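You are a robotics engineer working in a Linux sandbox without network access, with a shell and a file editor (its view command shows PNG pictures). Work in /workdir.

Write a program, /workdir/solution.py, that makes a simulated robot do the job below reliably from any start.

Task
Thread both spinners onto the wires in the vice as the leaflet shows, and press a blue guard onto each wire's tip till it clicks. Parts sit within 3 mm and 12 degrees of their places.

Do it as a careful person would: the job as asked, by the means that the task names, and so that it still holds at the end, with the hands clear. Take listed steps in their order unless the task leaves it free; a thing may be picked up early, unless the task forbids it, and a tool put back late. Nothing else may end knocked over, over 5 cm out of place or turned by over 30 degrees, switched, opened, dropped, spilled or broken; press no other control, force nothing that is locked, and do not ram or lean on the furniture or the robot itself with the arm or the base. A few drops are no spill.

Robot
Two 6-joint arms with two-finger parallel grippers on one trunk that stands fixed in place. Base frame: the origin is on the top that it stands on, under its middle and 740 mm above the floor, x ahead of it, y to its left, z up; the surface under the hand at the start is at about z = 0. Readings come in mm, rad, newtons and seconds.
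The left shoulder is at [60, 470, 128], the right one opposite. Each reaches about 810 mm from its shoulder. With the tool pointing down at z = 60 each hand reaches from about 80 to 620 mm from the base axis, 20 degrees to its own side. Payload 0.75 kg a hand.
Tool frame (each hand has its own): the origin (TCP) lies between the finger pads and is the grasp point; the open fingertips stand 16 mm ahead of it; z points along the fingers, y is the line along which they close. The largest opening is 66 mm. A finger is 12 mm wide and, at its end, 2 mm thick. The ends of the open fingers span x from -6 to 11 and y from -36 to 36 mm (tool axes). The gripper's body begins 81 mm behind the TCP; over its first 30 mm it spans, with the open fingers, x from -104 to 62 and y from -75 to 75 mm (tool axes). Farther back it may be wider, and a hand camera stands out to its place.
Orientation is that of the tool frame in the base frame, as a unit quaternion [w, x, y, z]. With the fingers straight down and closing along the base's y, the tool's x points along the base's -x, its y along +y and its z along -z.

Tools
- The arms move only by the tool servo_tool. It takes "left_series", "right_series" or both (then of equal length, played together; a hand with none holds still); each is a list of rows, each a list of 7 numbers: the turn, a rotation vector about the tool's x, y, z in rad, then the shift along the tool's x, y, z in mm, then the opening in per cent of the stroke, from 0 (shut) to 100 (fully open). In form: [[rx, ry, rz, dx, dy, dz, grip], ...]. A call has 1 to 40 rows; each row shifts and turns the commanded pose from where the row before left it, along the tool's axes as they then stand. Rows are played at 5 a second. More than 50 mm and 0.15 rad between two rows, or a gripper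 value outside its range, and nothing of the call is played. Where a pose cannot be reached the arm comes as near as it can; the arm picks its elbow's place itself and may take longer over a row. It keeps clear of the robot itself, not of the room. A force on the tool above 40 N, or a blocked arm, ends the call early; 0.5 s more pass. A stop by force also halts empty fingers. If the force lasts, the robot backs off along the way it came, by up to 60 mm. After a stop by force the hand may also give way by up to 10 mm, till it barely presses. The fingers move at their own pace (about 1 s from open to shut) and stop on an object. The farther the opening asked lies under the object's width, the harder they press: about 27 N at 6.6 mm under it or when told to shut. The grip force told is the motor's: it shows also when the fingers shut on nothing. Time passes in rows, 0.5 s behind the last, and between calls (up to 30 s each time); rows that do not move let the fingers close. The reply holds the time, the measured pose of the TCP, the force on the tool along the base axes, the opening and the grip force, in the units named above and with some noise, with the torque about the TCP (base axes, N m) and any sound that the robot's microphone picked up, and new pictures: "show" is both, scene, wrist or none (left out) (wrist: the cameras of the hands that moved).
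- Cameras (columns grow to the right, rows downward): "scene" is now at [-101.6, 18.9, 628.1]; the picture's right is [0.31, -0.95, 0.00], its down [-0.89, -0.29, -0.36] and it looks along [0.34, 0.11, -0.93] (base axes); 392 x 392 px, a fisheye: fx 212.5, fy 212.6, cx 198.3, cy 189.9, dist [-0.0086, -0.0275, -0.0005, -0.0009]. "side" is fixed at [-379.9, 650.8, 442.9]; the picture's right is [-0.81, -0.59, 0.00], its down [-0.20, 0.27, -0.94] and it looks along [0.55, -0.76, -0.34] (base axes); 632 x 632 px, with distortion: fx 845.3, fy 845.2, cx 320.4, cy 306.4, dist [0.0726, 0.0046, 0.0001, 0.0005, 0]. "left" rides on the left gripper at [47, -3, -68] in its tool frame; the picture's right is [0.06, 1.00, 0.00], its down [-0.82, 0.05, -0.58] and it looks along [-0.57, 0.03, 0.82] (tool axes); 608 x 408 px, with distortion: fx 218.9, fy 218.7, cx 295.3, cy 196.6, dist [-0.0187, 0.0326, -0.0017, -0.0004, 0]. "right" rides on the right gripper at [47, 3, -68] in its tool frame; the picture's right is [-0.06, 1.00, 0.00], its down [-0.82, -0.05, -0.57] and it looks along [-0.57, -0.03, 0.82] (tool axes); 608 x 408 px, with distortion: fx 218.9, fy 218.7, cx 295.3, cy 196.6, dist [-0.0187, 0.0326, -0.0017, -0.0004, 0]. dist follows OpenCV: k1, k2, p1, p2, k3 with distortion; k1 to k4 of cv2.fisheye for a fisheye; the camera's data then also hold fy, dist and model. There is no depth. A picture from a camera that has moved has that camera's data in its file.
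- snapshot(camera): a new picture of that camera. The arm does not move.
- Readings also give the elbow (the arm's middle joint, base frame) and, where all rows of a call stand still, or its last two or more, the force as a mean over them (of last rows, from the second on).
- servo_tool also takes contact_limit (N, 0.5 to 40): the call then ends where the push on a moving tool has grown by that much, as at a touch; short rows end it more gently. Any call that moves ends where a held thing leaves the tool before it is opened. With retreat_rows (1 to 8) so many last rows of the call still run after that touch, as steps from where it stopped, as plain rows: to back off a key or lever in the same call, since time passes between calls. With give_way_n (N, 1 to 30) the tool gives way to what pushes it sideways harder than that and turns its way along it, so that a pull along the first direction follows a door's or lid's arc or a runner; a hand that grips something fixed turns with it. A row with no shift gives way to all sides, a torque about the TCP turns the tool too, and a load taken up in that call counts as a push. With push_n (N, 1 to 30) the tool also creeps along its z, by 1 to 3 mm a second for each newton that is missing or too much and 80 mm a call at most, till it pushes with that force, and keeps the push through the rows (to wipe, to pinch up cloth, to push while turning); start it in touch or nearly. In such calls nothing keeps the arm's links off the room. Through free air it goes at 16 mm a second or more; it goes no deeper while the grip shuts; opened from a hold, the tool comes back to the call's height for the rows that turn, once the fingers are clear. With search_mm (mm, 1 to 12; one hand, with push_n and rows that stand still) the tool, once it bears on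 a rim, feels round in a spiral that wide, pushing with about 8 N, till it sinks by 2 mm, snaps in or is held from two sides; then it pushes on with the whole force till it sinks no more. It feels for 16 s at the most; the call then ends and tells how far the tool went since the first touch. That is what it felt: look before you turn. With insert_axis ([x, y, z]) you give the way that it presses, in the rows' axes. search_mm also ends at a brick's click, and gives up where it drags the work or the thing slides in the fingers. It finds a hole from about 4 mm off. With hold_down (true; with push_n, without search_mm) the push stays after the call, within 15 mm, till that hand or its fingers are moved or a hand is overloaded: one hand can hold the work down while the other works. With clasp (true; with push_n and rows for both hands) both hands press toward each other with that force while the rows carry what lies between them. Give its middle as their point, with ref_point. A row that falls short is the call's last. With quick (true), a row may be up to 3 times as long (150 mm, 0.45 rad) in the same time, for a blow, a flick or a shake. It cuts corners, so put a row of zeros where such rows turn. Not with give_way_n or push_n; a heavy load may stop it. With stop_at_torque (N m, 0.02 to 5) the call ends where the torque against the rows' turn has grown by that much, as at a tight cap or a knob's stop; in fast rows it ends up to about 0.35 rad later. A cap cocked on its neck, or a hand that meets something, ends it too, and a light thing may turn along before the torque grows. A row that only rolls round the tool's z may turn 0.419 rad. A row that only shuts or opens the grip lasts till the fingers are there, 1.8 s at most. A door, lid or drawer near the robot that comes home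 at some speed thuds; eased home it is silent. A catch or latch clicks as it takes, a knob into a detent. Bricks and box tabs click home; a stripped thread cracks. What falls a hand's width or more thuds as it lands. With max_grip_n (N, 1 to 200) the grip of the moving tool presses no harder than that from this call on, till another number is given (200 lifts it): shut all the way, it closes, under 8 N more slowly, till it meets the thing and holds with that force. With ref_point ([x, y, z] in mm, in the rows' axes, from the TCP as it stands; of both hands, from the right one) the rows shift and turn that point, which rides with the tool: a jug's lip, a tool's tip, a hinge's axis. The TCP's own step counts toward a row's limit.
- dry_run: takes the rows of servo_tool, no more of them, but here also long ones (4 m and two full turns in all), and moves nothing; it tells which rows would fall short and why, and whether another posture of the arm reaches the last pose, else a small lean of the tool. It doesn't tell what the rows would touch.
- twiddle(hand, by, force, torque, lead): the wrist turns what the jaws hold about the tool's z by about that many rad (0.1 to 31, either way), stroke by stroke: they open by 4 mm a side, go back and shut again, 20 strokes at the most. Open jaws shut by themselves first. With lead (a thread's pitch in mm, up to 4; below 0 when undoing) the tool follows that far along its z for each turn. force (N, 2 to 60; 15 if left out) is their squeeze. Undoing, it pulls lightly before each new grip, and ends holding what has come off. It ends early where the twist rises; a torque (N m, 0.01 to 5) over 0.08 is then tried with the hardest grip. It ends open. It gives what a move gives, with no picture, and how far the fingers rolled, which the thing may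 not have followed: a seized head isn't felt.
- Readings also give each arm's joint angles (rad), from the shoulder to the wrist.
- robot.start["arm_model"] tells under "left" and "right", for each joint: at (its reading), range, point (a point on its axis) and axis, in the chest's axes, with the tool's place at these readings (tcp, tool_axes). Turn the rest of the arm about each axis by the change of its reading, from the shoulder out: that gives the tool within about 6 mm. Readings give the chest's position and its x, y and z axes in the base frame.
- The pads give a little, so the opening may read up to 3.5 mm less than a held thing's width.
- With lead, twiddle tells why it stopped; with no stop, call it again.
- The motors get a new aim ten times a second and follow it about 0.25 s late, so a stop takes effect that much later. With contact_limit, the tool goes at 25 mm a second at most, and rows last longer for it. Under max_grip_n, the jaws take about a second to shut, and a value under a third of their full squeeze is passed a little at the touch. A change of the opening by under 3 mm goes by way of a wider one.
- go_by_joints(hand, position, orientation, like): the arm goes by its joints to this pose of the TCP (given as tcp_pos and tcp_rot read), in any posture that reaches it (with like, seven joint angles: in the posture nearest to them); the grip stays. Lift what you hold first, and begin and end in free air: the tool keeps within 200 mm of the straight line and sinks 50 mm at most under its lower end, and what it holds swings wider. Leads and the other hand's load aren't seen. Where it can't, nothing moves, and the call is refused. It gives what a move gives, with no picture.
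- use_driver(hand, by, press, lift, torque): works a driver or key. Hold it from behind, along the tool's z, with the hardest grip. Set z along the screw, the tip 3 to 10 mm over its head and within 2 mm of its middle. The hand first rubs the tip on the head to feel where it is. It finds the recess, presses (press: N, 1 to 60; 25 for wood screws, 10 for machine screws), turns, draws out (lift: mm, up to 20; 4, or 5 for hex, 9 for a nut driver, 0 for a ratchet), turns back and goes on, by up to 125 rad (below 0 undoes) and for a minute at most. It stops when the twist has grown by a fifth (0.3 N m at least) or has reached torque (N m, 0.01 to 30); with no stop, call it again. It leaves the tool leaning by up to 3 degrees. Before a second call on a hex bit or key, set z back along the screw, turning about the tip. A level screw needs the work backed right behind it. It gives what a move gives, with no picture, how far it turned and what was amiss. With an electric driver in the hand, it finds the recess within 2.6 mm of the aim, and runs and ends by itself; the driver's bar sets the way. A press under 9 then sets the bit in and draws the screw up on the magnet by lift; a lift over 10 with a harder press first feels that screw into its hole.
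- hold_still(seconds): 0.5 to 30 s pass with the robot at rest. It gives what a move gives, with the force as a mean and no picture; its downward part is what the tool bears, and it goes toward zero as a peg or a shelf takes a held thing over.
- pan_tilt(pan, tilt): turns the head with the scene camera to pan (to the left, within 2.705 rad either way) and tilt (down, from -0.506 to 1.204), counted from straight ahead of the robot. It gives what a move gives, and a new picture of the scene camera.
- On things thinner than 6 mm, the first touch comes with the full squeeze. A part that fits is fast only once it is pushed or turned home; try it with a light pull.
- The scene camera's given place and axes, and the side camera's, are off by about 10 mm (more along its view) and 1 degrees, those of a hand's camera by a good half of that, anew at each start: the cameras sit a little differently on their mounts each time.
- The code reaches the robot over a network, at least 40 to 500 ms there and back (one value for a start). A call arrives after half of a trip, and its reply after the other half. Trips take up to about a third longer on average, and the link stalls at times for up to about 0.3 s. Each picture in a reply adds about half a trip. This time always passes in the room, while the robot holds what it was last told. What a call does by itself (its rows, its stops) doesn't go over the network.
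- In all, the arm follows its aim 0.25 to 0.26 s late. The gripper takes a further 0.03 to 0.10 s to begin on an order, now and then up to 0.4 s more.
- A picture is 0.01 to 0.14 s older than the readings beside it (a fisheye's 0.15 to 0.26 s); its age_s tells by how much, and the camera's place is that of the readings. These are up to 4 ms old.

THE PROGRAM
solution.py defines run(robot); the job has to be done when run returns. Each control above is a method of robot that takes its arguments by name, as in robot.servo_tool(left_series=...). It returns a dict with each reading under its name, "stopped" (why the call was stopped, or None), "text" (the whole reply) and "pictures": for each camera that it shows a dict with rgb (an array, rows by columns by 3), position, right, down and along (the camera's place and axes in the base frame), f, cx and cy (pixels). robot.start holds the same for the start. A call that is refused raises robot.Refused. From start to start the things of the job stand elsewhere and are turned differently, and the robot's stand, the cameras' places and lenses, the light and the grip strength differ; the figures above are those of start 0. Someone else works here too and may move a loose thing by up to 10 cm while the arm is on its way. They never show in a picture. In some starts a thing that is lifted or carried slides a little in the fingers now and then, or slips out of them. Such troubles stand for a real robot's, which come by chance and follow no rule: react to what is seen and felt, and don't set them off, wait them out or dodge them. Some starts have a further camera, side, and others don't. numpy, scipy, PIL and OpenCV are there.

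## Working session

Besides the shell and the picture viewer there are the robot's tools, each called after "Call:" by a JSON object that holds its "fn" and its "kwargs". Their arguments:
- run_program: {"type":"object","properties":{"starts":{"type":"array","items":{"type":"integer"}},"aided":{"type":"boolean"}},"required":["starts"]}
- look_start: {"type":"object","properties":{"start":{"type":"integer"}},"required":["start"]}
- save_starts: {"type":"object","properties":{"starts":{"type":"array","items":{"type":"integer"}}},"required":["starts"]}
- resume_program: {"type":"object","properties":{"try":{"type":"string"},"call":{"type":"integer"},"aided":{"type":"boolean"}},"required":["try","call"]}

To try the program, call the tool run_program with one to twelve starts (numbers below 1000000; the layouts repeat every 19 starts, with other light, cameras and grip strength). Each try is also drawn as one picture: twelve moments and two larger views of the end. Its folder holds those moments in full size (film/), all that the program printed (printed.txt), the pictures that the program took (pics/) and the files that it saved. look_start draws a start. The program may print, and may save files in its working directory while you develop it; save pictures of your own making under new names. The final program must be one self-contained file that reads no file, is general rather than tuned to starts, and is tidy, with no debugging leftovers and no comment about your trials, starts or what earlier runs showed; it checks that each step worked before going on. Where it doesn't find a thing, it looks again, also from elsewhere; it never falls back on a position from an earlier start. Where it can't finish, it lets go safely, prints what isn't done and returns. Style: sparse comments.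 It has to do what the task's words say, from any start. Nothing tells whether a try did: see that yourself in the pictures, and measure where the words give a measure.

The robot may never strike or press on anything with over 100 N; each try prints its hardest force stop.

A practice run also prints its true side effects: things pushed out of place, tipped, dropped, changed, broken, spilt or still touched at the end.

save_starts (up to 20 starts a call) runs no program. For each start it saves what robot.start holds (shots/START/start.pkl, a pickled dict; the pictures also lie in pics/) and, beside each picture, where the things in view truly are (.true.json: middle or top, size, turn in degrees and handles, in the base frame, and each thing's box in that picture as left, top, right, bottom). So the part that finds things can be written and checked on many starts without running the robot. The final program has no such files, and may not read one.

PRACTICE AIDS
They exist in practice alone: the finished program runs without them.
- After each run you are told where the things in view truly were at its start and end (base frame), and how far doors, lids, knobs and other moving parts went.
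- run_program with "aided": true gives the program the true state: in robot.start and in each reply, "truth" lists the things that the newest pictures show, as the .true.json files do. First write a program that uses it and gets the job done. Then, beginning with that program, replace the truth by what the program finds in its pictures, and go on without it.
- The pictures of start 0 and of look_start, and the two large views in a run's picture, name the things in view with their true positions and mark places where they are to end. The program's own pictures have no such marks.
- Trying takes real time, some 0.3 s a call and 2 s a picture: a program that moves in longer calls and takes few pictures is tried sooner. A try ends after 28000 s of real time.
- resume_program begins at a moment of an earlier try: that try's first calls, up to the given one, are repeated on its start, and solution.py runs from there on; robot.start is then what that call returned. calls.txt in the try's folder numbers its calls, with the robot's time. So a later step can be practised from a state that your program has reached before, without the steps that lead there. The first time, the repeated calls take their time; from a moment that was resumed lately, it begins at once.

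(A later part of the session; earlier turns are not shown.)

Call:
{"fn": "run_program", "kwargs": {"starts": [1,2,3,5], "aided": true}}

```text
start 1: the program ran to its end; ended at 719 s after 303 calls; force stops 0; side effects: none; picture: runs/013_start1/film.png
truly, at the start (base frame, mm): red sleeve middle [362.0, -34.0, 9.0], turned 34.0 degrees; black bead middle [243.0, 149.0, 22.0], turned -90.0 degrees; brass spinner body middle [94.0, -185.0, 13.0], turned 148.0 degrees; yellow bead middle [295.0, 89.0, 22.0], turned -90.0 degrees; brass bell weight middle [345.0, -243.0, 7.0], turned 166.0 degrees; red bead middle [191.0, 149.0, 22.0], turned -90.0 degrees; silver twin blade middle [145.0, -207.0, 15.0], turned 34.0 degrees; red bead middle [295.0, 209.0, 22.0], turned -90.0 degrees; green sleeve middle [396.0, -130.0, 9.0], turned 96.0 degrees; white bead middle [243.0, 89.0, 22.0], turned -90.0 degrees; silver spinner body middle [153.0, -259.0, 19.0], turned 54.0 degrees; orange bead middle [295.0, 149.0, 22.0], turned -90.0 degrees; yellow bead middle [191.0, 89.0, 22.0], turned -90.0 degrees; brass twin blade middle [142.0, -325.0, 15.0], turned 152.0 degrees; black bead middle [243.0, 209.0, 22.0], turned -90.0 degrees; blue tip guard middle [290.0, -158.0, 17.0], turned 85.0 degrees
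truly, at the end (base frame, mm): red sleeve middle [171.0, -1.0, 76.0], turned 135.0 degrees; black bead middle [170.0, -1.0, 90.0], turned -164.0 degrees; brass spinner body middle [170.0, -1.0, 108.0], turned -85.0 degrees; yellow bead middle [170.0, -102.0, 131.0], turned 1.0 degrees; brass bell weight middle [170.0, -1.0, 138.0], turned -97.0 degrees; red bead middle [170.0, -2.0, 150.0], turned -165.0 degrees; silver twin blade middle [145.0, -207.0, 15.0], turned 34.0 degrees; red bead middle [295.0, 209.0, 22.0], turned -90.0 degrees; green sleeve middle [170.0, -101.0, 76.0], turned -142.0 degrees; white bead middle [169.0, -101.0, 90.0], turned -9.0 degrees; silver spinner body middle [170.0, -101.0, 105.0], turned -179.0 degrees; orange bead middle [169.0, -101.0, 120.0], turned 62.0 degrees; yellow bead middle [170.0, -1.0, 126.0], turned 164.0 degrees; brass twin blade middle [142.0, -325.0, 15.0], turned 152.0 degrees; black bead middle [243.0, 209.0, 22.0], turned -90.0 degrees; blue tip guard middle [290.0, -158.0, 17.0], turned 85.0 degrees
Trying again: the brass body is no longer where it was
ath, bias)], **options)
           ~~~~~~~~~^^^^^^^^^^^^^^^^^^^^^^^^^^^^^^^^^^^^^^^^^^^^^^^^^^^^^^^^^
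  File "solution.py", line 719, in play
    reply = self.robot.servo_tool(**{self.name + '_series': rows[:40]}, **last, **options)
  File "solution.py", line 1430, in call
    r = getattr(self.robot, name)(**kw); self.keep(name, kw, r); return r
    return self._answer()
           ~~~~~~~~~~~~^^
Refused: row 1 steps farther than a row can; nothing moved

start 2: the program ran to its end; ended at 987 s after 426 calls; force stops 0; side effects: none; picture: runs/013_start2/film.png
truly, at the start (base frame, mm): red sleeve middle [186.0, -241.0, 18.0], turned 31.0 degrees; black bead middle [243.0, 149.0, 22.0], turned -90.0 degrees; brass spinner body middle [282.0, -242.0, 22.0], turned -125.0 degrees; yellow bead middle [295.0, 89.0, 22.0], turned -90.0 degrees; brass bell weight middle [254.0, -160.0, 16.0], turned -32.0 degrees; red bead middle [191.0, 149.0, 22.0], turned -90.0 degrees; silver twin blade middle [183.0, -336.0, 15.0], turned 134.0 degrees; red bead middle [295.0, 209.0, 22.0], turned -90.0 degrees; green sleeve middle [332.0, -269.0, 9.0], turned -63.0 degrees; white bead middle [243.0, 89.0, 22.0], turned -90.0 degrees; silver spinner body middle [126.0, -308.0, 19.0], turned -50.0 degrees; orange bead middle [295.0, 149.0, 22.0], turned -90.0 degrees; yellow bead middle [191.0, 89.0, 22.0], turned -90.0 degrees; brass twin blade middle [315.0, -306.0, 15.0], turned -164.0 degrees; black bead middle [243.0, 209.0, 22.0], turned -90.0 degrees; blue tip guard middle [265.0, -111.0, 17.0], turned 51.0 degrees
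truly, at the end (base frame, mm): red sleeve middle [171.0, -1.0, 76.0], turned -41.0 degrees; black bead middle [170.0, -1.0, 90.0], turned 46.0 degrees; brass spinner body middle [171.0, -1.0, 108.0], turned 68.0 degrees; yellow bead middle [171.0, -101.0, 131.0], turned -1.0 degrees; brass bell weight middle [170.0, -2.0, 138.0], turned -120.0 degrees; red bead middle [170.0, -1.0, 149.0], turned 46.0 degrees; silver twin blade middle [171.0, -1.0, 161.0], turned -90.0 degrees; red bead middle [171.0, -1.0, 172.0], turned 119.0 degrees; green sleeve middle [170.0, -100.0, 76.0], turned 83.0 degrees; white bead middle [171.0, -102.0, 90.0], turned -9.0 degrees; silver spinner body middle [170.0, -102.0, 105.0], turned 154.0 degrees; orange bead middle [171.0, -101.0, 120.0], turned 60.0 degrees; yellow bead middle [171.0, -1.0, 126.0], turned 1.0 degrees; brass twin blade middle [171.0, -101.0, 142.0], turned -90.0 degrees; black bead middle [170.0, -101.0, 153.0], turned -180.0 degrees; blue tip guard middle [170.0, -101.0, 173.0], turned 143.0 degrees

start 3: the program ran to its end; ended at 1131 s after 516 calls; force stops 0; side effects: none; picture: runs/013_start3/film.png
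truly, at the start (base frame, mm): red sleeve middle [139.0, 59.0, 18.0], turned -51.0 degrees; black bead middle [243.0, 149.0, 22.0], turned -90.0 degrees; brass spinner body middle [162.0, 120.0, 22.0], turned -87.0 degrees; yellow bead middle [295.0, 89.0, 22.0], turned -90.0 degrees; brass bell weight middle [73.0, -68.0, 7.0], turned 166.0 degrees; red bead middle [191.0, 149.0, 22.0], turned -90.0 degrees; silver twin blade middle [143.0, -296.0, 15.0], turned 107.0 degrees; red bead middle [295.0, 209.0, 22.0], turned -90.0 degrees; green sleeve middle [225.0, -47.0, 18.0], turned -166.0 degrees; white bead middle [243.0, 89.0, 22.0], turned -90.0 degrees; silver spinner body middle [310.0, -94.0, 19.0], turned -75.0 degrees; orange bead middle [295.0, 149.0, 22.0], turned -90.0 degrees; yellow bead middle [191.0, 89.0, 22.0], turned -90.0 degrees; brass twin blade middle [377.0, -219.0, 6.0], turned -39.0 degrees; black bead middle [243.0, 209.0, 22.0], turned -90.0 degrees; blue tip guard middle [340.0, -49.0, 8.0], turned 159.0 degrees
truly, at the end (base frame, mm): red sleeve middle [170.0, 0.0, 76.0], turned 61.0 degrees; black bead middle [170.0, 0.0, 90.0], turned 17.0 degrees; brass spinner body middle [170.0, 0.0, 108.0], turned -43.0 degrees; yellow bead middle [170.0, -100.0, 131.0], turned 3.0 degrees; brass bell weight middle [170.0, -1.0, 138.0], turned -32.0 degrees; red bead middle [170.0, 0.0, 149.0], turned 1.0 degrees; silver twin blade middle [171.0, 0.0, 161.0], turned -89.0 degrees; red bead middle [170.0, 1.0, 172.0], turned 0.0 degrees; green sleeve middle [170.0, -100.0, 76.0], turned 31.0 degrees; white bead middle [171.0, -99.0, 90.0], turned 178.0 degrees; silver spinner body middle [170.0, -100.0, 105.0], turned 118.0 degrees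; orange bead middle [171.0, -99.0, 120.0], turned -113.0 degrees; yellow bead middle [170.0, 0.0, 126.0], turned -165.0 degrees; brass twin blade middle [170.0, -101.0, 142.0], turned -89.0 degrees; black bead middle [170.0, -99.0, 153.0], turned 0.0 degrees; blue tip guard middle [171.0, -100.0, 174.0], turned -100.0 degrees
Trying again: the brass body is no longer where it was

start 5: the program ran to its end; ended at 1314 s after 539 calls; force stops 0; side effects: none; picture: runs/013_start5/film.png
truly, at the start (base frame, mm): red sleeve middle [388.0, -174.0, 9.0], turned 121.0 degrees; black bead middle [293.0, 149.0, 22.0], turned -90.0 degrees; brass spinner body middle [187.0, -296.0, 22.0], turned -20.0 degrees; yellow bead middle [345.0, 89.0, 22.0], turned -90.0 degrees; brass bell weight middle [325.0, -267.0, 16.0], turned 151.0 degrees; red bead middle [241.0, 149.0, 22.0], turned -90.0 degrees; silver twin blade middle [256.0, -232.0, 15.0], turned 103.0 degrees; red bead middle [345.0, 209.0, 22.0], turned -90.0 degrees; green sleeve middle [215.0, -311.0, 18.0], turned 14.0 degrees; white bead middle [293.0, 89.0, 22.0], turned -90.0 degrees; silver spinner body middle [448.0, -259.0, 10.0], turned -136.0 degrees; orange bead middle [345.0, 149.0, 22.0], turned -90.0 degrees; yellow bead middle [241.0, 89.0, 22.0], turned -90.0 degrees; brass twin blade middle [429.0, -190.0, 6.0], turned -56.0 degrees; black bead middle [293.0, 209.0, 22.0], turned -90.0 degrees; blue tip guard middle [422.0, 88.0, 8.0], turned -126.0 degrees
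truly, at the end (base frame, mm): red sleeve middle [220.0, -2.0, 76.0], turned -129.0 degrees; black bead middle [221.0, -102.0, 153.0], turned 90.0 degrees; brass spinner body middle [220.0, -1.0, 108.0], turned 77.0 degrees; yellow bead middle [221.0, -102.0, 131.0], turned -3.0 degrees; brass bell weight middle [220.0, -3.0, 138.0], turned 23.0 degrees; red bead middle [220.0, -2.0, 172.0], turned 0.0 degrees; silver twin blade middle [220.0, -2.0, 161.0], turned -89.0 degrees; red bead middle [221.0, -2.0, 149.0], turned 1.0 degrees; green sleeve middle [220.0, -102.0, 76.0], turned -112.0 degrees; white bead middle [221.0, -102.0, 90.0], turned -23.0 degrees; silver spinner body middle [220.0, -102.0, 105.0], turned -29.0 degrees; orange bead middle [220.0, -101.0, 120.0], turned 161.0 degrees; yellow bead middle [220.0, -2.0, 126.0], turned -1.0 degrees; brass twin blade middle [221.0, -102.0, 142.0], turned 90.0 degrees; black bead middle [220.0, -2.0, 90.0], turned 119.0 degrees; blue tip guard middle [220.0, -102.0, 173.0], turned 152.0 degrees
```

```bash
cd /workdir; grep -v approach runs/013_start2/notes.txt | cut -c1-190 | tail -110
```

```text
312 t754  wide 0.67 [-0.3 0. 0.15 0.01 0. 0.01]
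312 t754 low [0.29 0.1 0.53]
316 t762 on wire silver blade 0.71 [ -0.26 -0.07 -32.55] [-0.26 -0.07 0.45 0.02 0.02 -0. ] -90.25 True
316 t762 PICK black bead left lean 24.00 cost 0.05 26.80 0
318 t774 recheck black bead 0.67 [-0.09 0.08 -0.04 -0. 0. 0. ] 158
321 t778 recheck black bead 0.71 [-0.09 0.01 -0.13 -0. 0.01 0. ] 133
322 t780 down [ -0.13 -0.5 -13.5 ] [ 0.57 0.06 -0.36 0. 0. 0. ]
324 t782 shut 11.70 12.80 [ 0.3 0.59 -0.32 0.01 0. 0. ]
327 t790 held black bead 0.67 [-0.2 -0.19 -0.33 0.02 -0.02 0.01] 211
327 t790  wide 0.68 [-0.14 -0.22 -0.49 0.02 -0.03 0.01]
332 t799 held black bead 0.64 [-0.23 -0.13 -0.31 0.01 -0.02 0.01] 194
332 t799  wide 0.66 [-0.09 -0.16 -0.72 0.01 -0.04 0.01]
332 t799 over tip [0.12 0.23 5.16]
333 t801  force [-0.20 -8.20 3.00]
333 t801 held black bead 0.63 [-0.23 -0.16 -0.33 0.01 -0.03 0.01] 183
333 t801  wide 0.65 [-0.14 -0.19 -0.61 0.02 -0.04 0.01]
333 t801 entered [-0.48 -0.02 -7.78]
334 t803  force [-0.30 -0.10 1.60]
334 t803 held black bead 0.60 [-0.38 -0.18 -0.1 0.02 -0.03 0.01] 175
334 t803  wide 0.64 [-0.47 -0.22 -0.09 0.03 -0.05 0.01]
334 t803 low [-0.17 0.29 2.12]
338 t812 on wire black bead 0.73 [ -0.01 -0.17 -20.97] [-0.01 -0.17 0.33 -0.01 -0. 0.01] -89.24 True
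338 t812 PICK red bead left lean 16.00 cost 0.01 26.80 0
339 t818 recheck red bead 0.70 [-0.06 0.04 -0.02 -0. -0. -0. ] 85
341 t821 recheck red bead 0.67 [-0.06 -0.01 0.09 -0. -0. 0. ] 64
342 t823 down [ 0.32 0.07 -10.67] [-0.32 0.69 0.69 0.01 -0. -0. ]
344 t825 shut 11.60 12.80 [-0.95 0.74 0.3 0.01 -0. -0. ]
347 t836 held red bead 0.56 [-0.05 -0.03 -0.68 -0. 0. -0. ] 320
347 t836  wide 0.57 [ 0.36 -0.07 -1.37 -0. 0. -0. ]
350 t841 held red bead 0.59 [-0.07 -0.04 -0.69 -0. 0. -0. ] 310
350 t841  wide 0.62 [ 0.25 -0.08 -1.25 -0.01 0. 0. ]
350 t841 over tip [ 0.63 -0.14 5.77]
351 t843  force [1.00 -5.90 3.30]
351 t843 held red bead 0.61 [ 0.04 -0.02 -0.76 -0. 0.01 -0. ] 305
351 t843  wide 0.61 [ 0.29 -0.04 -1.23 -0. 0.01 -0. ]
351 t843 entered [ 0.37 -0.17 -3.88]
352 t846  force [1.20 -3.40 6.10]
352 t846 held red bead 0.49 [-0.32 0.04 -0.41 -0.01 -0.02 -0. ] 292
352 t846  wide 0.50 [-0.28 0.03 -0.53 -0.01 -0.03 -0. ]
352 t846 low [ 0.26 -0.39 -3.14]
356 t852 on wire red bead 0.71 [ 0.07 0.05 -21.13] [ 0.07 0.05 0.87 -0.03 -0.04 -0.02] -150.99 True
356 t852 PICK blue guard right lean 16.00 cost 0.01 25.97 0
358 t859 recheck blue guard 0.98 [-0.07 0.12 0.02 -0. 0. -0. ] 54
358 t859 recheck blue guard 0.98 [-0.07 0.12 0.02 -0. 0. -0. ] 54
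358 t859  rest blue guard [[0.98 0] [0.97 0] [0.74 179] [0.50 90]]
358 t859 inspect blue guard 0.98 [-0.01 0.09 -0.14 -0. 0. -0. ]
362 t866 recheck blue guard 0.95 [ 0.03 0.21 0.09 -0. 0. 0. ] 20
363 t868 down [ -0.41 0.83 -15.15] [ 1.09 -0.49 0.36 0. -0. -0. ]
365 t871 shut 11.50 11.97 [ 0.9 -0.61 -0.6 0. -0. -0. ]
368 t878 held blue guard 0.72 [ 0.2 0.01 -0.32 0. 0.07 -0. ] 196
368 t878  wide 0.79 [-0.48 0. -0.91 0.01 -0.17 0.01]
371 t883 held blue guard 0.69 [ 0.1 0.09 -0.3 -0. 0.06 -0. ] 183
371 t883  wide 0.79 [-0.47 0.09 -1.17 0.01 -0.19 0.01]
371 t883 over tip [-0.67 -0.5 4.74]
372 t886  force [1.20 0.30 2.60]
372 t886 held blue guard 0.70 [ 0.26 0. -0.47 -0. 0.06 -0. ] 181
372 t886  wide 0.74 [ 1.16 0.08 -2.07 0.01 0.04 0. ]
372 t886 entered [-0.42 -0.01 -5.39]
373 t888 PRESS [ 0.56 -0.31 -2.4 ] [-0.54 0.2 1.63] [-1.00 -1.40 6.50] 11.50
374 t889 !! None [heard: snap]
374 t889 PRESS [ 0.25 0.26 -4.42] [-0.22 -0.38 0.66] [-0.20 2.50 13.40] 11.50
375 t891 PRESS [ 0.27 0.18 -7.61] [-0.22 -0.25 0.82] [-1.30 0.30 17.20] 11.40
376 t892 PRESS [ 0.39 0.16 -10.48] [-0.33 -0.19 0.68] [-0.60 0.40 17.30] 11.40
377 t894 PRESS [ 0.56 -0.33 -12.82] [-0.49 0.35 -0.01] [-1.10 -0.20 20.50] 11.40
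378 t895 PRESS [ 0.71 -0.52 -13.9 ] [-0.64 0.56 -1.95] [-1.90 -1.50 23.70] 10.80
379 t897 PRESS [ 0.86 -0.96 -13.15] [-0.78 1.03 -5.71] [-2.00 -0.20 22.10] 11.10
380 t898 PRESS [ 0.85 -1.12 -14.48] [-0.75 1.2 -7.38] [-2.70 -1.30 21.60] 11.20
381 t900 PRESS [ 1.03 -1.22 -15.16] [-0.94 1.32 -9.71] [-3.20 -2.50 22.90] 10.80
382 t901 PRESS [ 1.09 -1.39 -16.17] [ -1.  1.5 -11.71] [-1.50 -3.00 24.10] 10.70
383 t902 PRESS [ 0.95 -1.46 -19.03] [ -0.85 1.58 -11.85] [-3.50 -2.20 29.90] 10.40
384 t904 PRESS [ 1.01 -1.6 -21.83] [ -0.9 1.74 -12.05] [-3.40 -1.80 34.10] 10.40
384 t904 NO CLICK
385 t905 !! None [heard: pop]
386 t906 !! None [heard: snap]
388 t911 on wire blue guard 0.95 [-0.35 -0.21 0.43] [-0.35 -0.21 4.43 0.01 0.02 -0. ] 104.59 True
388 t911 PICK blue guard left lean 16.00 cost 0.01 25.97 0
390 t923 recheck blue guard 0.90 [-0.47 -0.25 0.06 0. -0. 0. ] 34
390 t923 recheck blue guard 0.90 [-0.47 -0.25 0.06 0. -0. 0. ] 34
390 t923  rest blue guard [[0.83 0] [0.80 0] [0.60 179] [0.43 109]]
390 t923 inspect blue guard 0.83 [-0.33 -0.16 0.33 0. -0. 0. ]
392 t926 recheck blue guard 0.82 [ 0.07 0.08 0.25 0. -0.01 0. ] 19
393 t928 down [ -0.2 -0.62 -13.44] [ 0.59 0.87 0.32 0.01 0. -0. ]
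395 t930 shut 11.00 11.97 [ 0.68 1.16 0.25 0.01 0. -0. ]
398 t940 held blue guard 0.84 [ 0.14 -0.04 -0.17 0.01 0.03 0. ] 314
398 t940  wide 0.93 [-0.33 -0.05 -0.72 0. -0.17 0. ]
405 t953 held blue guard 0.85 [ 0.15 0. -0.16 0. 0.03 0. ] 304
405 t953  wide 0.91 [-0.41 0. -0.52 0. -0.16 0. ]
405 t953 over tip [0.6 0. 4.26]
406 t955  force [1.70 -6.60 1.40]
406 t955 held blue guard 0.86 [ 0.16 -0.01 -0.18 0. 0.03 -0. ] 301
406 t955  wide 0.90 [-0.39 -0.01 -0.53 0. -0.16 -0. ]
406 t955 entered [-0.01 -0.2 -5.22]
407 t957 PRESS [ 0.39 0.14 -1.63] [-0.29 0.17 1.21] [2.10 -8.20 4.20] 11.00
408 t958 PRESS [ 0.51 -0.09 -4.54] [-0.38 0.32 1.14] [2.90 -7.30 5.80] 11.00
409 t960 PRESS [ 0.58 -0.07 -7.49] [-0.43 0.23 1.09] [2.40 -5.60 9.00] 11.00
410 t961 PRESS [ 0.68 0.01 -10.35] [-0.51 0.09 0.96] [1.40 -3.00 8.50] 11.00
411 t963 !! None [heard: snap]
411 t963 PRESS [ 0.57 -0.47 -12.45] [-0.42 0.56 0.07] [1.40 -1.20 13.50] 11.00
412 t964 PRESS [ 0.34 -0.65 -15.27] [-0.2 0.68 -0.09] [0.30 1.80 14.30] 11.00
413 t966 PRESS [ 0.26 -0.7 -18.15] [-0.11 0.67 -0.2 ] [1.50 0.50 17.70] 11.00
414 t967 PRESS [ 0.06 -1.01 -20.97] [ 0.12 0.9 -0.36] [1.90 1.00 20.60] 11.00
415 t969 PRESS [ 0.07 -0.93 -23.83] [ 0.1 0.76 -0.48] [1.30 2.30 23.00] 11.10
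416 t970 PRESS [ 0.02 -1.01 -26.45] [ 0.16 0.78 -0.84] [2.20 2.70 27.00] 11.10
417 t972 PRESS [ -0.11 -0.78 -29.39] [ 0.27 0.53 -0.89] [0.10 6.00 25.10] 11.10
418 t973 PRESS [ 0.46 -0.25 -24.28] [-0.36 0.05 -8.99] [0.50 3.70 21.90] 10.80
419 t975 PRESS [ 0.62 -0.06 -24.55] [ -0.52 -0.15 -11.72] [-0.70 4.00 22.70] 10.70
420 t976 PRESS [ 0.8 0.19 -26.52] [ -0.7 -0.41 -12.75] [1.10 3.70 28.30] 10.30
420 t976 NO CLICK
424 t983 on wire blue guard 0.93 [ 0.19 -0.14 -0.8 ] [ 0.19 -0.14 3.2 -0.01 -0.02 0.01] -164.23 True
426 t987 DONE
```

View /workdir/runs/013_start2/film.png

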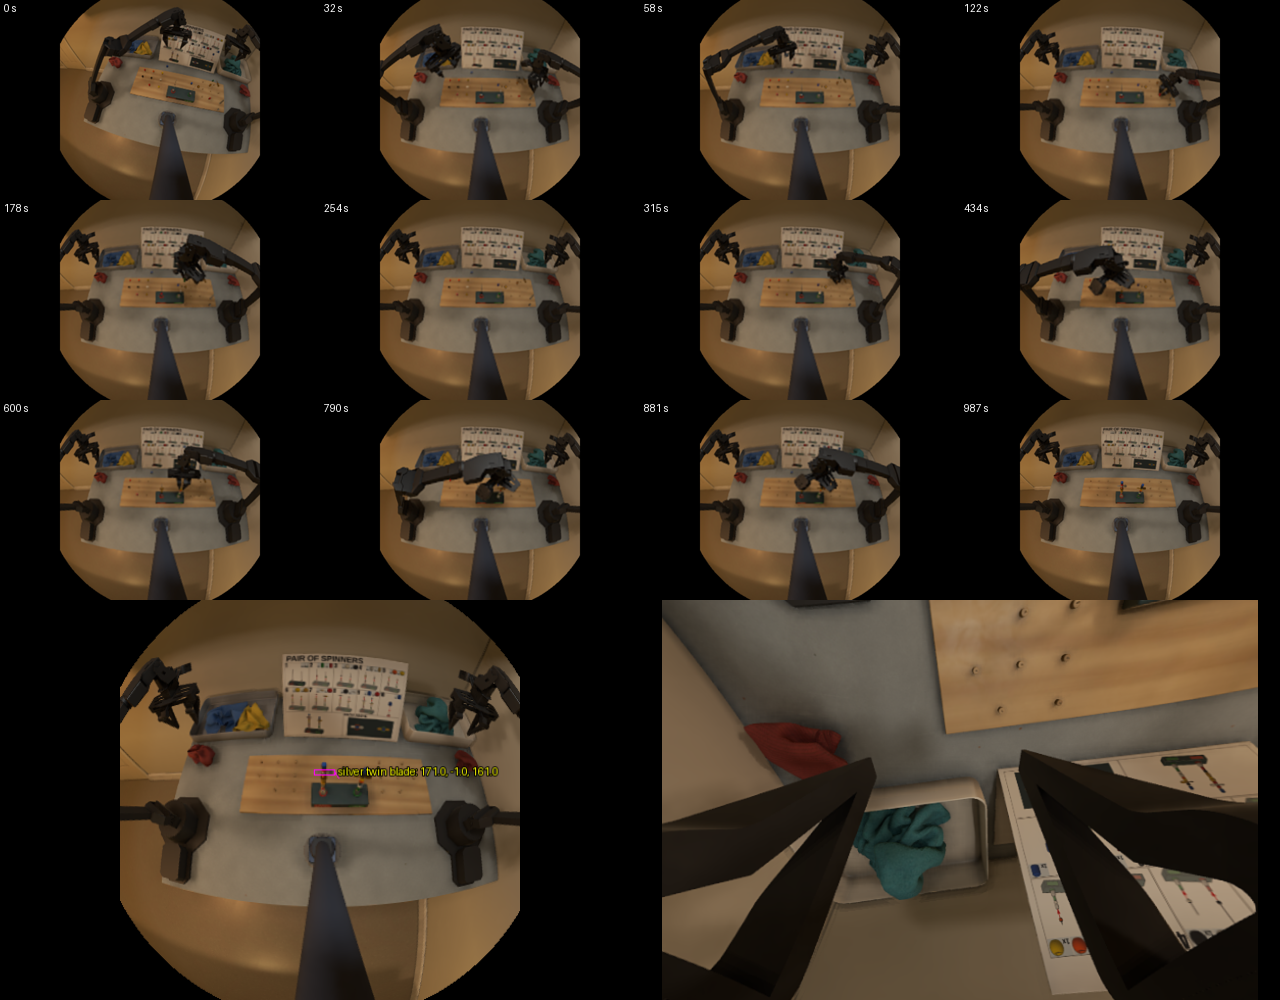

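```bash
cd /workdir && for s in 3 5; do echo == $s; grep -E 'PRESS|!!|NO CLICK|on wire blue|entered.*|shut' runs/013_start$s/notes.txt | tail -42 | grep -v -E 'shut 1[12].[0-9]0 12.8' | cut -c1-150; done
```

```text
== 3
434 t977 entered [-0.12 -0.28 -5.44]
448 t1008 shut 11.10 11.97 [1.47 1.8 1.47 0. 0. 0. ]
459 t1034 entered [ 0.09 -0.28 -5.98]
460 t1036 PRESS [-0.2 -0.4 -2.88] [0.11 0.47 1.42] [1.90 2.30 9.00] 11.10
461 t1037 !! None [heard: snap]
461 t1037 PRESS [-0.12 -0.06 -4.97] [0.04 0.16 0.52] [1.60 1.00 10.50] 11.10
462 t1038 PRESS [-0.23 -0.07 -7.79] [0.15 0.23 0.37] [0.30 -3.00 15.30] 11.10
463 t1040 PRESS [ -0.23 0.03 -10.82] [0.16 0.19 0.41] [0.30 -4.00 16.00] 11.10
464 t1041 PRESS [ -0.26 -0.18 -13.53] [0.24 0.5 0.16] [-0.40 -6.00 20.60] 11.10
465 t1042 PRESS [ 0.13 -0.93 -14.08] [-0.15 1.33 -2.27] [0.20 -4.50 20.30] 11.10
466 t1044 PRESS [ 0.4 -1.41 -15.76] [-0.43 1.85 -3.57] [-1.50 -6.00 23.00] 11.10
467 t1045 PRESS [ 0.24 -1.91 -17.38] [-0.26 2.4 -4.93] [-1.20 -6.60 21.30] 11.10
468 t1047 PRESS [ 0.4 -2.42 -17.91] [-0.41 2.98 -7.37] [-1.40 -5.10 22.80] 10.50
469 t1048 PRESS [ 0.61 -3.18 -18.41] [-0.6 3.81 -9.85] [-1.10 -3.90 21.90] 10.40
470 t1049 PRESS [ 0.83 -3.52 -19.85] [ -0.83 4.18 -11.4 ] [-0.90 -4.00 23.50] 10.40
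471 t1051 PRESS [ 0.87 -3.71 -21.35] [ -0.85 4.4 -12.89] [-2.00 -5.20 24.50] 10.30
472 t1052 PRESS [ 0.93 -4.09 -23.19] [ -0.91 4.79 -14.04] [-2.60 -6.40 29.40] 9.30
473 t1054 PRESS [ 0.93 -4.17 -26.06] [ -0.91 4.9 -14.16] [-1.20 -6.80 36.10] 9.30
473 t1054 NO CLICK
474 t1054 !! None [heard: pop]
477 t1062 on wire blue guard 0.95 [0.24 0.16 1.52] [ 0.24 0.16 5.52 0. -0.01 -0.03] 88.50 True
484 t1075 shut 11.40 12.00 [-1.08 1.52 0.89 0.01 -0. 0.01]
496 t1101 entered [-0.39 0.18 -4.9 ]
497 t1102 PRESS [ 0.04 -0.02 -1.96] [0.12 0.58 1.71] [2.00 7.20 5.00] 11.40
498 t1104 PRESS [-0.05 -0.14 -4.64] [0.23 0.75 1.39] [1.00 5.70 8.30] 11.40
499 t1105 PRESS [ 0.22 1.01 -7.91] [-0.04 -0.41 1.66] [0.00 -2.30 3.70] 11.40
500 t1106 !! None [heard: snap]
500 t1106 PRESS [-0.03 0.47 -9.57] [0.23 0.2 0.33] [-0.30 3.20 12.40] 11.40
501 t1108 PRESS [ 0.03 0.54 -12.45] [0.21 0.23 0.23] [0.10 2.40 14.20] 11.50
502 t1109 PRESS [ -0.03 0.62 -15.35] [0.3 0.21 0.14] [-0.40 -2.80 13.60] 11.50
503 t1111 PRESS [ -0.02 0.54 -18.35] [0.29 0.29 0.14] [-1.70 -2.30 18.80] 11.50
504 t1112 PRESS [ -0.02 0.43 -21.18] [ 0.3 0.45 -0.03] [-1.70 -3.10 21.40] 11.50
505 t1113 PRESS [ -0.17 0.32 -22.51] [ 0.52 0.6 -1.67] [-0.20 -1.40 23.20] 11.50
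506 t1115 PRESS [ -0.37 0.47 -23.68] [ 0.72 0.45 -3.5 ] [-1.90 -4.70 22.80] 10.90
507 t1116 PRESS [ -0.51 0.1 -23.21] [ 0.87 0.82 -6.96] [-1.70 -5.90 21.90] 10.60
508 t1118 PRESS [ -0.8 0.16 -23.11] [ 1.18 0.76 -10.06] [-1.60 -4.90 21.60] 10.50
509 t1119 PRESS [ -0.98 -0.07 -23.42] [ 1.36 1. -12.75] [-1.60 -3.80 24.00] 10.50
510 t1120 PRESS [ -1.07 -0.21 -26.13] [ 1.45 1.15 -13.03] [-2.20 -3.30 29.70] 10.50
510 t1120 NO CLICK
511 t1121 !! None [heard: pop]
514 t1126 on wire blue guard 0.89 [-0.2 0. -0.09] [-0.2 0. 3.91 0.02 0.01 -0.04] -137.07 True
== 5
432 t1080 entered [-0.64 -0.86 -3.77]
458 t1144 entered [-0.38 -0.31 -4.84]
474 t1174 shut 11.20 12.00 [ 1.42 -2.25 0.45 -0. -0. 0. ]
481 t1190 entered [-0.82 0.46 -5.79]
482 t1192 PRESS [ 0.81 -0.36 -1.73] [-0.76 0.33 1.92] [2.50 -11.90 2.90] 11.20
483 t1194 PRESS [ 0.73 -0.44 -4.46] [-0.65 0.36 1.69] [2.90 -11.00 4.20] 11.20
484 t1195 PRESS [ 0.75 -0.54 -7.37] [-0.66 0.42 1.63] [2.60 -10.00 6.10] 11.20
485 t1197 PRESS [ 0.63 -0.46 -10.3 ] [-0.52 0.27 1.62] [1.40 -8.40 7.60] 11.20
486 t1199 PRESS [ 0.8 -0.67 -13.32] [-0.68 0.42 1.69] [1.90 -8.90 8.40] 11.20
487 t1200 PRESS [ 0.77 -0.81 -16.1 ] [-0.62 0.49 1.52] [2.00 -8.10 9.10] 11.20
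488 t1202 PRESS [ 0.79 -0.87 -19.26] [-0.64 0.54 1.69] [0.60 0.50 6.80] 11.20
489 t1204 !! None [heard: snap]
489 t1204 PRESS [ 0.88 -0.75 -21.08] [-0.72 0.37 0.55] [0.90 -3.70 11.60] 11.10
490 t1205 PRESS [ 0.86 -0.67 -24.01] [-0.67 0.26 0.51] [1.00 -3.80 12.90] 11.20
491 t1207 PRESS [ 0.85 -0.6 -27.01] [-0.68 0.19 0.51] [-2.00 1.70 14.10] 11.10
492 t1208 PRESS [ 0.77 -0.49 -29.89] [-0.56 0.05 0.43] [-0.70 0.10 18.00] 11.10
493 t1210 PRESS [ 0.66 -0.4 -32.68] [-0.42 -0.14 0.3 ] [-1.80 5.90 18.60] 11.10
494 t1212 PRESS [ 0.66 -0.18 -35.68] [-0.41 -0.36 0.31] [-3.40 10.50 19.10] 11.10
495 t1213 PRESS [ 0.39 0.17 -38.28] [-0.11 -0.72 -0.07] [-3.00 5.10 26.20] 11.10
495 t1213 NO CLICK
500 t1230 on wire blue guard 0.90 [-0.22 -0.1 -0.17] [-0.22 -0.1 3.83 -0.01 0.01 -0.01] -90.79 True
508 t1252 shut 11.10 11.97 [0.29 0.55 0.52 0. 0.01 0. ]
519 t1279 entered [-0.26 0.41 -4.99]
520 t1281 PRESS [ 0.56 -0.35 -2.7 ] [-0.3 0.17 1.85] [3.80 -7.50 2.80] 11.10
521 t1283 PRESS [ 0.57 -0.3 -5.74] [-0.31 0.11 1.88] [3.50 -5.90 3.00] 11.10
522 t1284 PRESS [ 0.72 0.12 -8.58] [-0.45 -0.37 1.75] [2.50 -5.80 7.30] 11.10
523 t1286 PRESS [ 0.81 0.01 -11.46] [-0.5 -0.34 1.65] [3.40 -4.90 9.90] 11.10
524 t1288 PRESS [ 0.95 -0.15 -14.27] [-0.62 -0.26 1.48] [3.20 -4.40 10.30] 11.10
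525 t1289 !! None [heard: snap]
525 t1289 PRESS [ 0.85 -0.62 -16.49] [-0.5 0.18 0.71] [1.00 -1.10 6.90] 11.10
526 t1291 PRESS [ 0.98 -0.58 -19.4 ] [-0.64 0.12 0.63] [0.70 -0.40 13.10] 11.10
527 t1293 PRESS [ 0.93 -0.55 -22.46] [-0.58 0.02 0.71] [2.20 1.10 15.90] 11.10
528 t1294 PRESS [ 1.02 -0.46 -25.28] [-0.64 -0.14 0.55] [1.60 1.20 17.70] 11.10
529 t1296 PRESS [ 1.02 -0.37 -28.25] [-0.65 -0.27 0.54] [0.50 4.00 21.20] 11.10
530 t1297 PRESS [ 0.87 -0.41 -30.78] [-0.49 -0.29 0.1 ] [-0.80 6.60 18.50] 11.10
531 t1299 PRESS [ 0.9 -0.31 -33.47] [-0.52 -0.41 -0.2 ] [1.20 4.60 28.00] 11.10
532 t1301 PRESS [ 1.56 0.2 -33.97] [-1.21 -0.95 -2.68] [-0.30 5.80 26.20] 11.10
533 t1302 PRESS [ 1.76 1.04 -33.67] [-1.42 -1.83 -5.96] [-1.30 4.30 26.80] 11.20
533 t1302 NO CLICK
537 t1310 on wire blue guard 0.96 [ 0.34 -0.06 -0.26] [ 0.34 -0.06 3.74 -0.01 -0.03 0.02] -118.65 True
```

```bash
cd /workdir && for s in 1 2 3 5; do echo == $s; grep -E 'TROUBLE|SLID|CRASH|found|PICK|on wire|again' runs/013_start$s/notes.txt | cut -c1-130 | grep -v -E 'PICK.*bead|on wire.*bead 0.[5-9]'; done; tail -30 runs/013_start1/notes.txt | cut -c1-200
```

```text
== 1
36 t83 found [[red sleeve [142. 17. 10.]] [green sleeve [176. -79. 10.]] [black bead [ 23. 200. 22.]] [white bead [ 23. 140. 22.]]
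36 t83 PICK red sleeve right lean 16.00 cost 0.01 24.00 0
56 t155 on wire red sleeve 0.75 [ 0.27 0.27 -116.95] [ 0.27 0.27 0.05 -0. -0. -0.02] 118.71 True
56 t155 PICK green sleeve right lean 24.00 cost 0.05 23.98 0
76 t203 entered again [ -0.33 0.5 -10.67]
81 t216 on wire green sleeve 0.82 [ 0.02 -0.52 -97.02] [ 0.02 -0.52 0.28 -0.01 -0.02 0. ] 120.35 True
118 t306 PICK brass body right lean 16.00 cost 0.01 27.97 0
119 t311 TROUBLE the brass body is no longer where it was
125 t327 found [[brass body [-195. -164. 13.]]]
125 t327 PICK brass body right lean 16.00 cost 0.01 28.00 0
145 t377 on wire brass body 0.73 [ 0.34 -0.47 -84.64] [ 0.34 -0.47 0.36 -0.01 -0.01 0.02] 121.14 True
145 t377 PICK silver body right lean 16.00 cost 0.01 27.97 0
155 t405 SLID
164 t427 on wire silver body 0.73 [ 0.05 0.34 -68.69] [ 0.05 0.34 -0.39 0.01 -0.02 -0.07] 131.07 True
180 t469 SLID
203 t519 PICK brass bell right lean 80.00 cost 2.57 25.60 0.50
207 t536 PICK brass bell right lean 16.00 cost 0.01 31.56 0
218 t568 SLID
227 t586 on wire brass bell 0.73 [ 0.38 0.6 -54.08] [ 0.38 0.6 1.42 0.01 -0.02 -0.01] 89.26 True
273 t677 PICK brass blade right lean 8.00 cost 0.05 23.40 0
277 t690 PICK brass blade right lean 24.00 cost 0.07 23.40 0
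302 t719 CRASH Traceback (most recent call last):
== 2
36 t80 found [[red sleeve [ -34. -189. 17.]] [green sleeve [ 112. -218. 9.]] [black bead [ 23. 200. 22.]] [white bead [ 23. 140. 2
36 t80 PICK red sleeve right lean 16.00 cost 0.02 23.98 0
58 t157 on wire red sleeve 0.74 [ -0.22 0.46 -117.58] [-0.22 0.46 -0.58 0.01 0.03 0. ] -74.73 True
58 t157 PICK green sleeve right lean -8.00 cost 0.69 24.00 4.47
78 t202 on wire green sleeve 0.64 [ 0.41 0.39 -97.79] [ 0.41 0.39 -0.49 -0.02 -0.02 0.03] 166.60 True
117 t302 PICK brass body right lean 16.00 cost 0.01 27.97 0
138 t350 on wire brass body 0.71 [ -0.6 -0.72 -84.24] [-0.6 -0.72 0.76 0.01 0.04 -0.02] -166.13 True
138 t350 PICK silver body right lean 16.00 cost 0.01 27.97 0
152 t386 SLID
157 t398 on wire silver body 0.73 [ -0.56 -0.48 -68.25] [-0.56 -0.48 0.05 0.01 -0. 0.03] -163.27 True
203 t504 PICK brass bell right lean 16.00 cost 0.01 31.56 0
227 t558 on wire brass bell 0.60 [ -0.44 -0.57 -54.21] [-0.44 -0.57 1.29 -0.03 0.03 0.03] -87.93 True
268 t651 PICK brass blade right lean 8.00 cost 0.05 23.40 0
272 t665 PICK brass blade right lean 8.00 cost 0.05 23.40 0
294 t712 on wire brass blade 0.78 [ -0.58 0.16 -31.93] [-0.58 0.16 0.37 -0. 0. -0. ] 89.99 True
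294 t712 PICK silver blade right lean 0.00 cost 0.25 23.40 0.06
297 t724 PICK silver blade right lean 0.00 cost 0.12 23.40 0
316 t762 on wire silver blade 0.71 [ -0.26 -0.07 -32.55] [-0.26 -0.07 0.45 0.02 0.02 -0. ] -90.25 True
356 t852 PICK blue guard right lean 16.00 cost 0.01 25.97 0
388 t911 on wire blue guard 0.95 [-0.35 -0.21 0.43] [-0.35 -0.21 4.43 0.01 0.02 -0. ] 104.59 True
388 t911 PICK blue guard left lean 16.00 cost 0.01 25.97 0
424 t983 on wire blue guard 0.93 [ 0.19 -0.14 -0.8 ] [ 0.19 -0.14 3.2 -0.01 -0.02 0.01] -164.23 True
== 3
36 t75 found [[red sleeve [-81. 110. 18.]] [green sleeve [ 5. 4. 18.]] [black bead [ 23. 200. 22.]] [white bead [ 23. 140. 22.]] [
36 t75 PICK red sleeve left lean 16.00 cost 0.01 23.98 0
61 t153 on wire red sleeve 0.69 [ -0.49 0.07 -116.93] [-0.49 0.07 0.07 0. 0.06 0.03] 91.25 True
61 t153 PICK green sleeve right lean 24.00 cost 0.05 24.00 0
81 t198 SLID
86 t210 on wire green sleeve 0.69 [ -0.4 0.3 -96.65] [-0.4 0.3 0.65 -0.01 0.02 0.05] -177.14 True
134 t316 on wire white bead 0.44 [ 0.03 0.53 -83.03] [ 0.03 0.53 0.27 0.01 -0.02 0.01] -119.32 True
134 t316 PICK brass body right lean 16.00 cost 0.01 27.97 0
136 t327 TROUBLE the brass body is no longer where it was
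143 t346 found [[brass body [ -6. 167. 22.]]]
143 t346 PICK brass body left lean 16.00 cost 0.01 27.97 0
165 t393 on wire brass body 0.61 [ 0.21 0.44 -85.04] [ 0.21 0.44 -0.04 0.04 -0.05 -0. ] 89.83 True
165 t393 PICK silver body right lean 16.00 cost 0.01 28.00 0
199 t461 on wire silver body 0.72 [ -0.41 -0.28 -67.58] [-0.41 -0.28 0.72 0.01 0. -0.01] 179.32 True
239 t544 PICK brass bell left lean 96.00 cost 1.14 31.57 0
242 t560 PICK brass bell left lean 96.00 cost 1.19 31.58 0
264 t615 on wire brass bell 0.62 [ -0.18 -0.61 -54.74] [-0.18 -0.61 0.76 -0. -0.02 -0.01] -45.50 True
320 t732 PICK brass blade right lean 8.00 cost 0.08 23.40 0
324 t750 PICK brass blade right lean 8.00 cost 0.06 23.40 0
359 t814 on wire brass blade 0.84 [ -0.29 -0.84 -31.3 ] [-0.29 -0.84 1. -0.01 0.01 0.01] 90.90 True
359 t814 PICK silver blade right lean 0.00 cost 0.11 23.40 0
362 t825 PICK silver blade right lean 0.00 cost 0.10 23.40 0
385 t870 on wire silver blade 0.81 [ -0.28 -0.47 -32.3 ] [-0.28 -0.47 0.7 -0.01 -0.01 -0. ] -89.75 True
439 t987 PICK blue guard right lean 16.00 cost 0.01 25.97 0
477 t1062 on wire blue guard 0.95 [0.24 0.16 1.52] [ 0.24 0.16 5.52 0. -0.01 -0.03] 88.50 True
477 t1062 PICK blue guard right lean 16.00 cost 0.01 26.00 0
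514 t1126 on wire blue guard 0.89 [-0.2 0. -0.09] [-0.2 0. 3.91 0.02 0.01 -0.04] -137.07 True
== 5
36 t95 found [[red sleeve [ 118. -123. 9.]] [green sleeve [ -55. -260. 19.]] [black bead [ 23. 260. 22.]] [white bead [ 23. 140. 2
36 t95 PICK red sleeve right lean 16.00 cost 0.02 23.98 0
63 t191 on wire red sleeve 0.79 [ 0.24 0.15 -117.92] [ 0.24 0.15 -0.92 -0.02 -0.06 -0.02] 104.17 True
63 t191 PICK green sleeve right lean 24.00 cost 0.05 23.98 0
81 t235 SLID
97 t269 SLID
101 t278 on wire green sleeve 0.72 [ -0.5 -0.66 -96.79] [-0.5 -0.66 0.51 -0.01 0. -0.05] -122.57 True
155 t410 PICK brass body right lean 16.00 cost 0.01 27.97 0
179 t466 on wire brass body 0.80 [ -0.38 0.28 -84.31] [-0.38 0.28 0.69 0.01 0.03 -0.01] 89.45 True
179 t466 PICK silver body right lean 16.00 cost 0.01 27.97 0
197 t508 SLID
218 t552 on wire silver body 0.64 [ 0.28 -0.44 -66.84] [ 0.28 -0.44 1.46 -0.07 -0.01 -0.03] 118.22 True
236 t598 SLID
280 t701 PICK brass bell right lean 16.00 cost 0.02 31.60 0
304 t761 on wire brass bell 0.76 [ -0.22 -0.61 -54.59] [-0.22 -0.61 0.91 -0.01 0.03 0.04] -132.68 True
329 t818 entered again [ 0.85 0.27 -6.18]
357 t886 PICK brass blade right lean 16.00 cost 0.05 23.40 0
361 t903 PICK brass blade right lean 16.00 cost 0.02 23.40 0
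383 t956 on wire brass blade 0.71 [ 0.67 -0.4 -31. ] [ 0.67 -0.4 1.3 -0.02 -0.01 -0.01] -90.59 True
383 t956 PICK silver blade right lean -8.00 cost 0.23 23.40 0
386 t970 PICK silver blade right lean -8.00 cost 0.26 23.40 0.01
412 t1032 on wire silver blade 0.84 [ -0.53 -0.09 -32.09] [-0.53 -0.09 0.91 -0.01 -0.04 -0. ] -89.74 True
431 t1077 SLID
463 t1153 PICK blue guard left lean 24.00 cost 0.05 26.00 0
500 t1230 on wire blue guard 0.90 [-0.22 -0.1 -0.17] [-0.22 -0.1 3.83 -0.01 0.01 -0.01] -90.79 True
500 t1230 PICK blue guard left lean 16.00 cost 0.01 25.97 0
537 t1310 on wire blue guard 0.96 [ 0.34 -0.06 -0.26] [ 0.34 -0.06 3.74 -0.01 -0.03 0.02] -118.65 True
300 t717 approach [ -3.07 -34.14 31.04] [-388.51 307.07 -26.42 471.52 -95.12 2008.18]
301 t718 approach [ -3.07 -34.14 31.26] [-388.53 306.63 -25.41 471.48 -96.75 2008.19]
302 t719 recheck brass blade 0.89 [ 0.07 -0.14 -0.01 -0. 0. -0.01] 57
302 t719 CRASH Traceback (most recent call last):
 File "solution.py", line 1437, in run
 Job(Spy(robot)).work()
 ~~~~~~~~~~~~~~~~~~~~^^
 File "solution.py", line 1395, in work
 self.fit_on(part, wire)
 ~~~~~~~~~~~^^^^^^^^^^^^
 File "solution.py", line 1382, in fit_on
 hand, misses = self.pick(part, wire), 0
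     ~~~~~~~~~^^^^^^^^^^^^
 File "solution.py", line 1229, in pick
 hand.glide((miss @ grasp.up) * grasp.up, wait=1)
 ~~~~~~~~~~^^^^^^^^^^^^^^^^^^^^^^^^^^^^^^^^^^^^^^
 File "solution.py", line 807, in glide
 return self.play([q + sag(q) + b for q, b in zip(path, bias)], **options)
   ~~~~~~~~~^^^^^^^^^^^^^^^^^^^^^^^^^^^^^^^^^^^^^^^^^^^^^^^^^^^^^^^^^
 File "solution.py", line 719, in play
 reply = self.robot.servo_tool(**{self.name + '_series': rows[:40]}, **last, **options)
 File "solution.py", line 1430, in call
 r = getattr(self.robot, name)(**kw); self.keep(name, kw, r); return r
 return self._answer()
   ~~~~~~~~~~~~^^
Refused: row 1 steps farther than a row can; nothing moved
```

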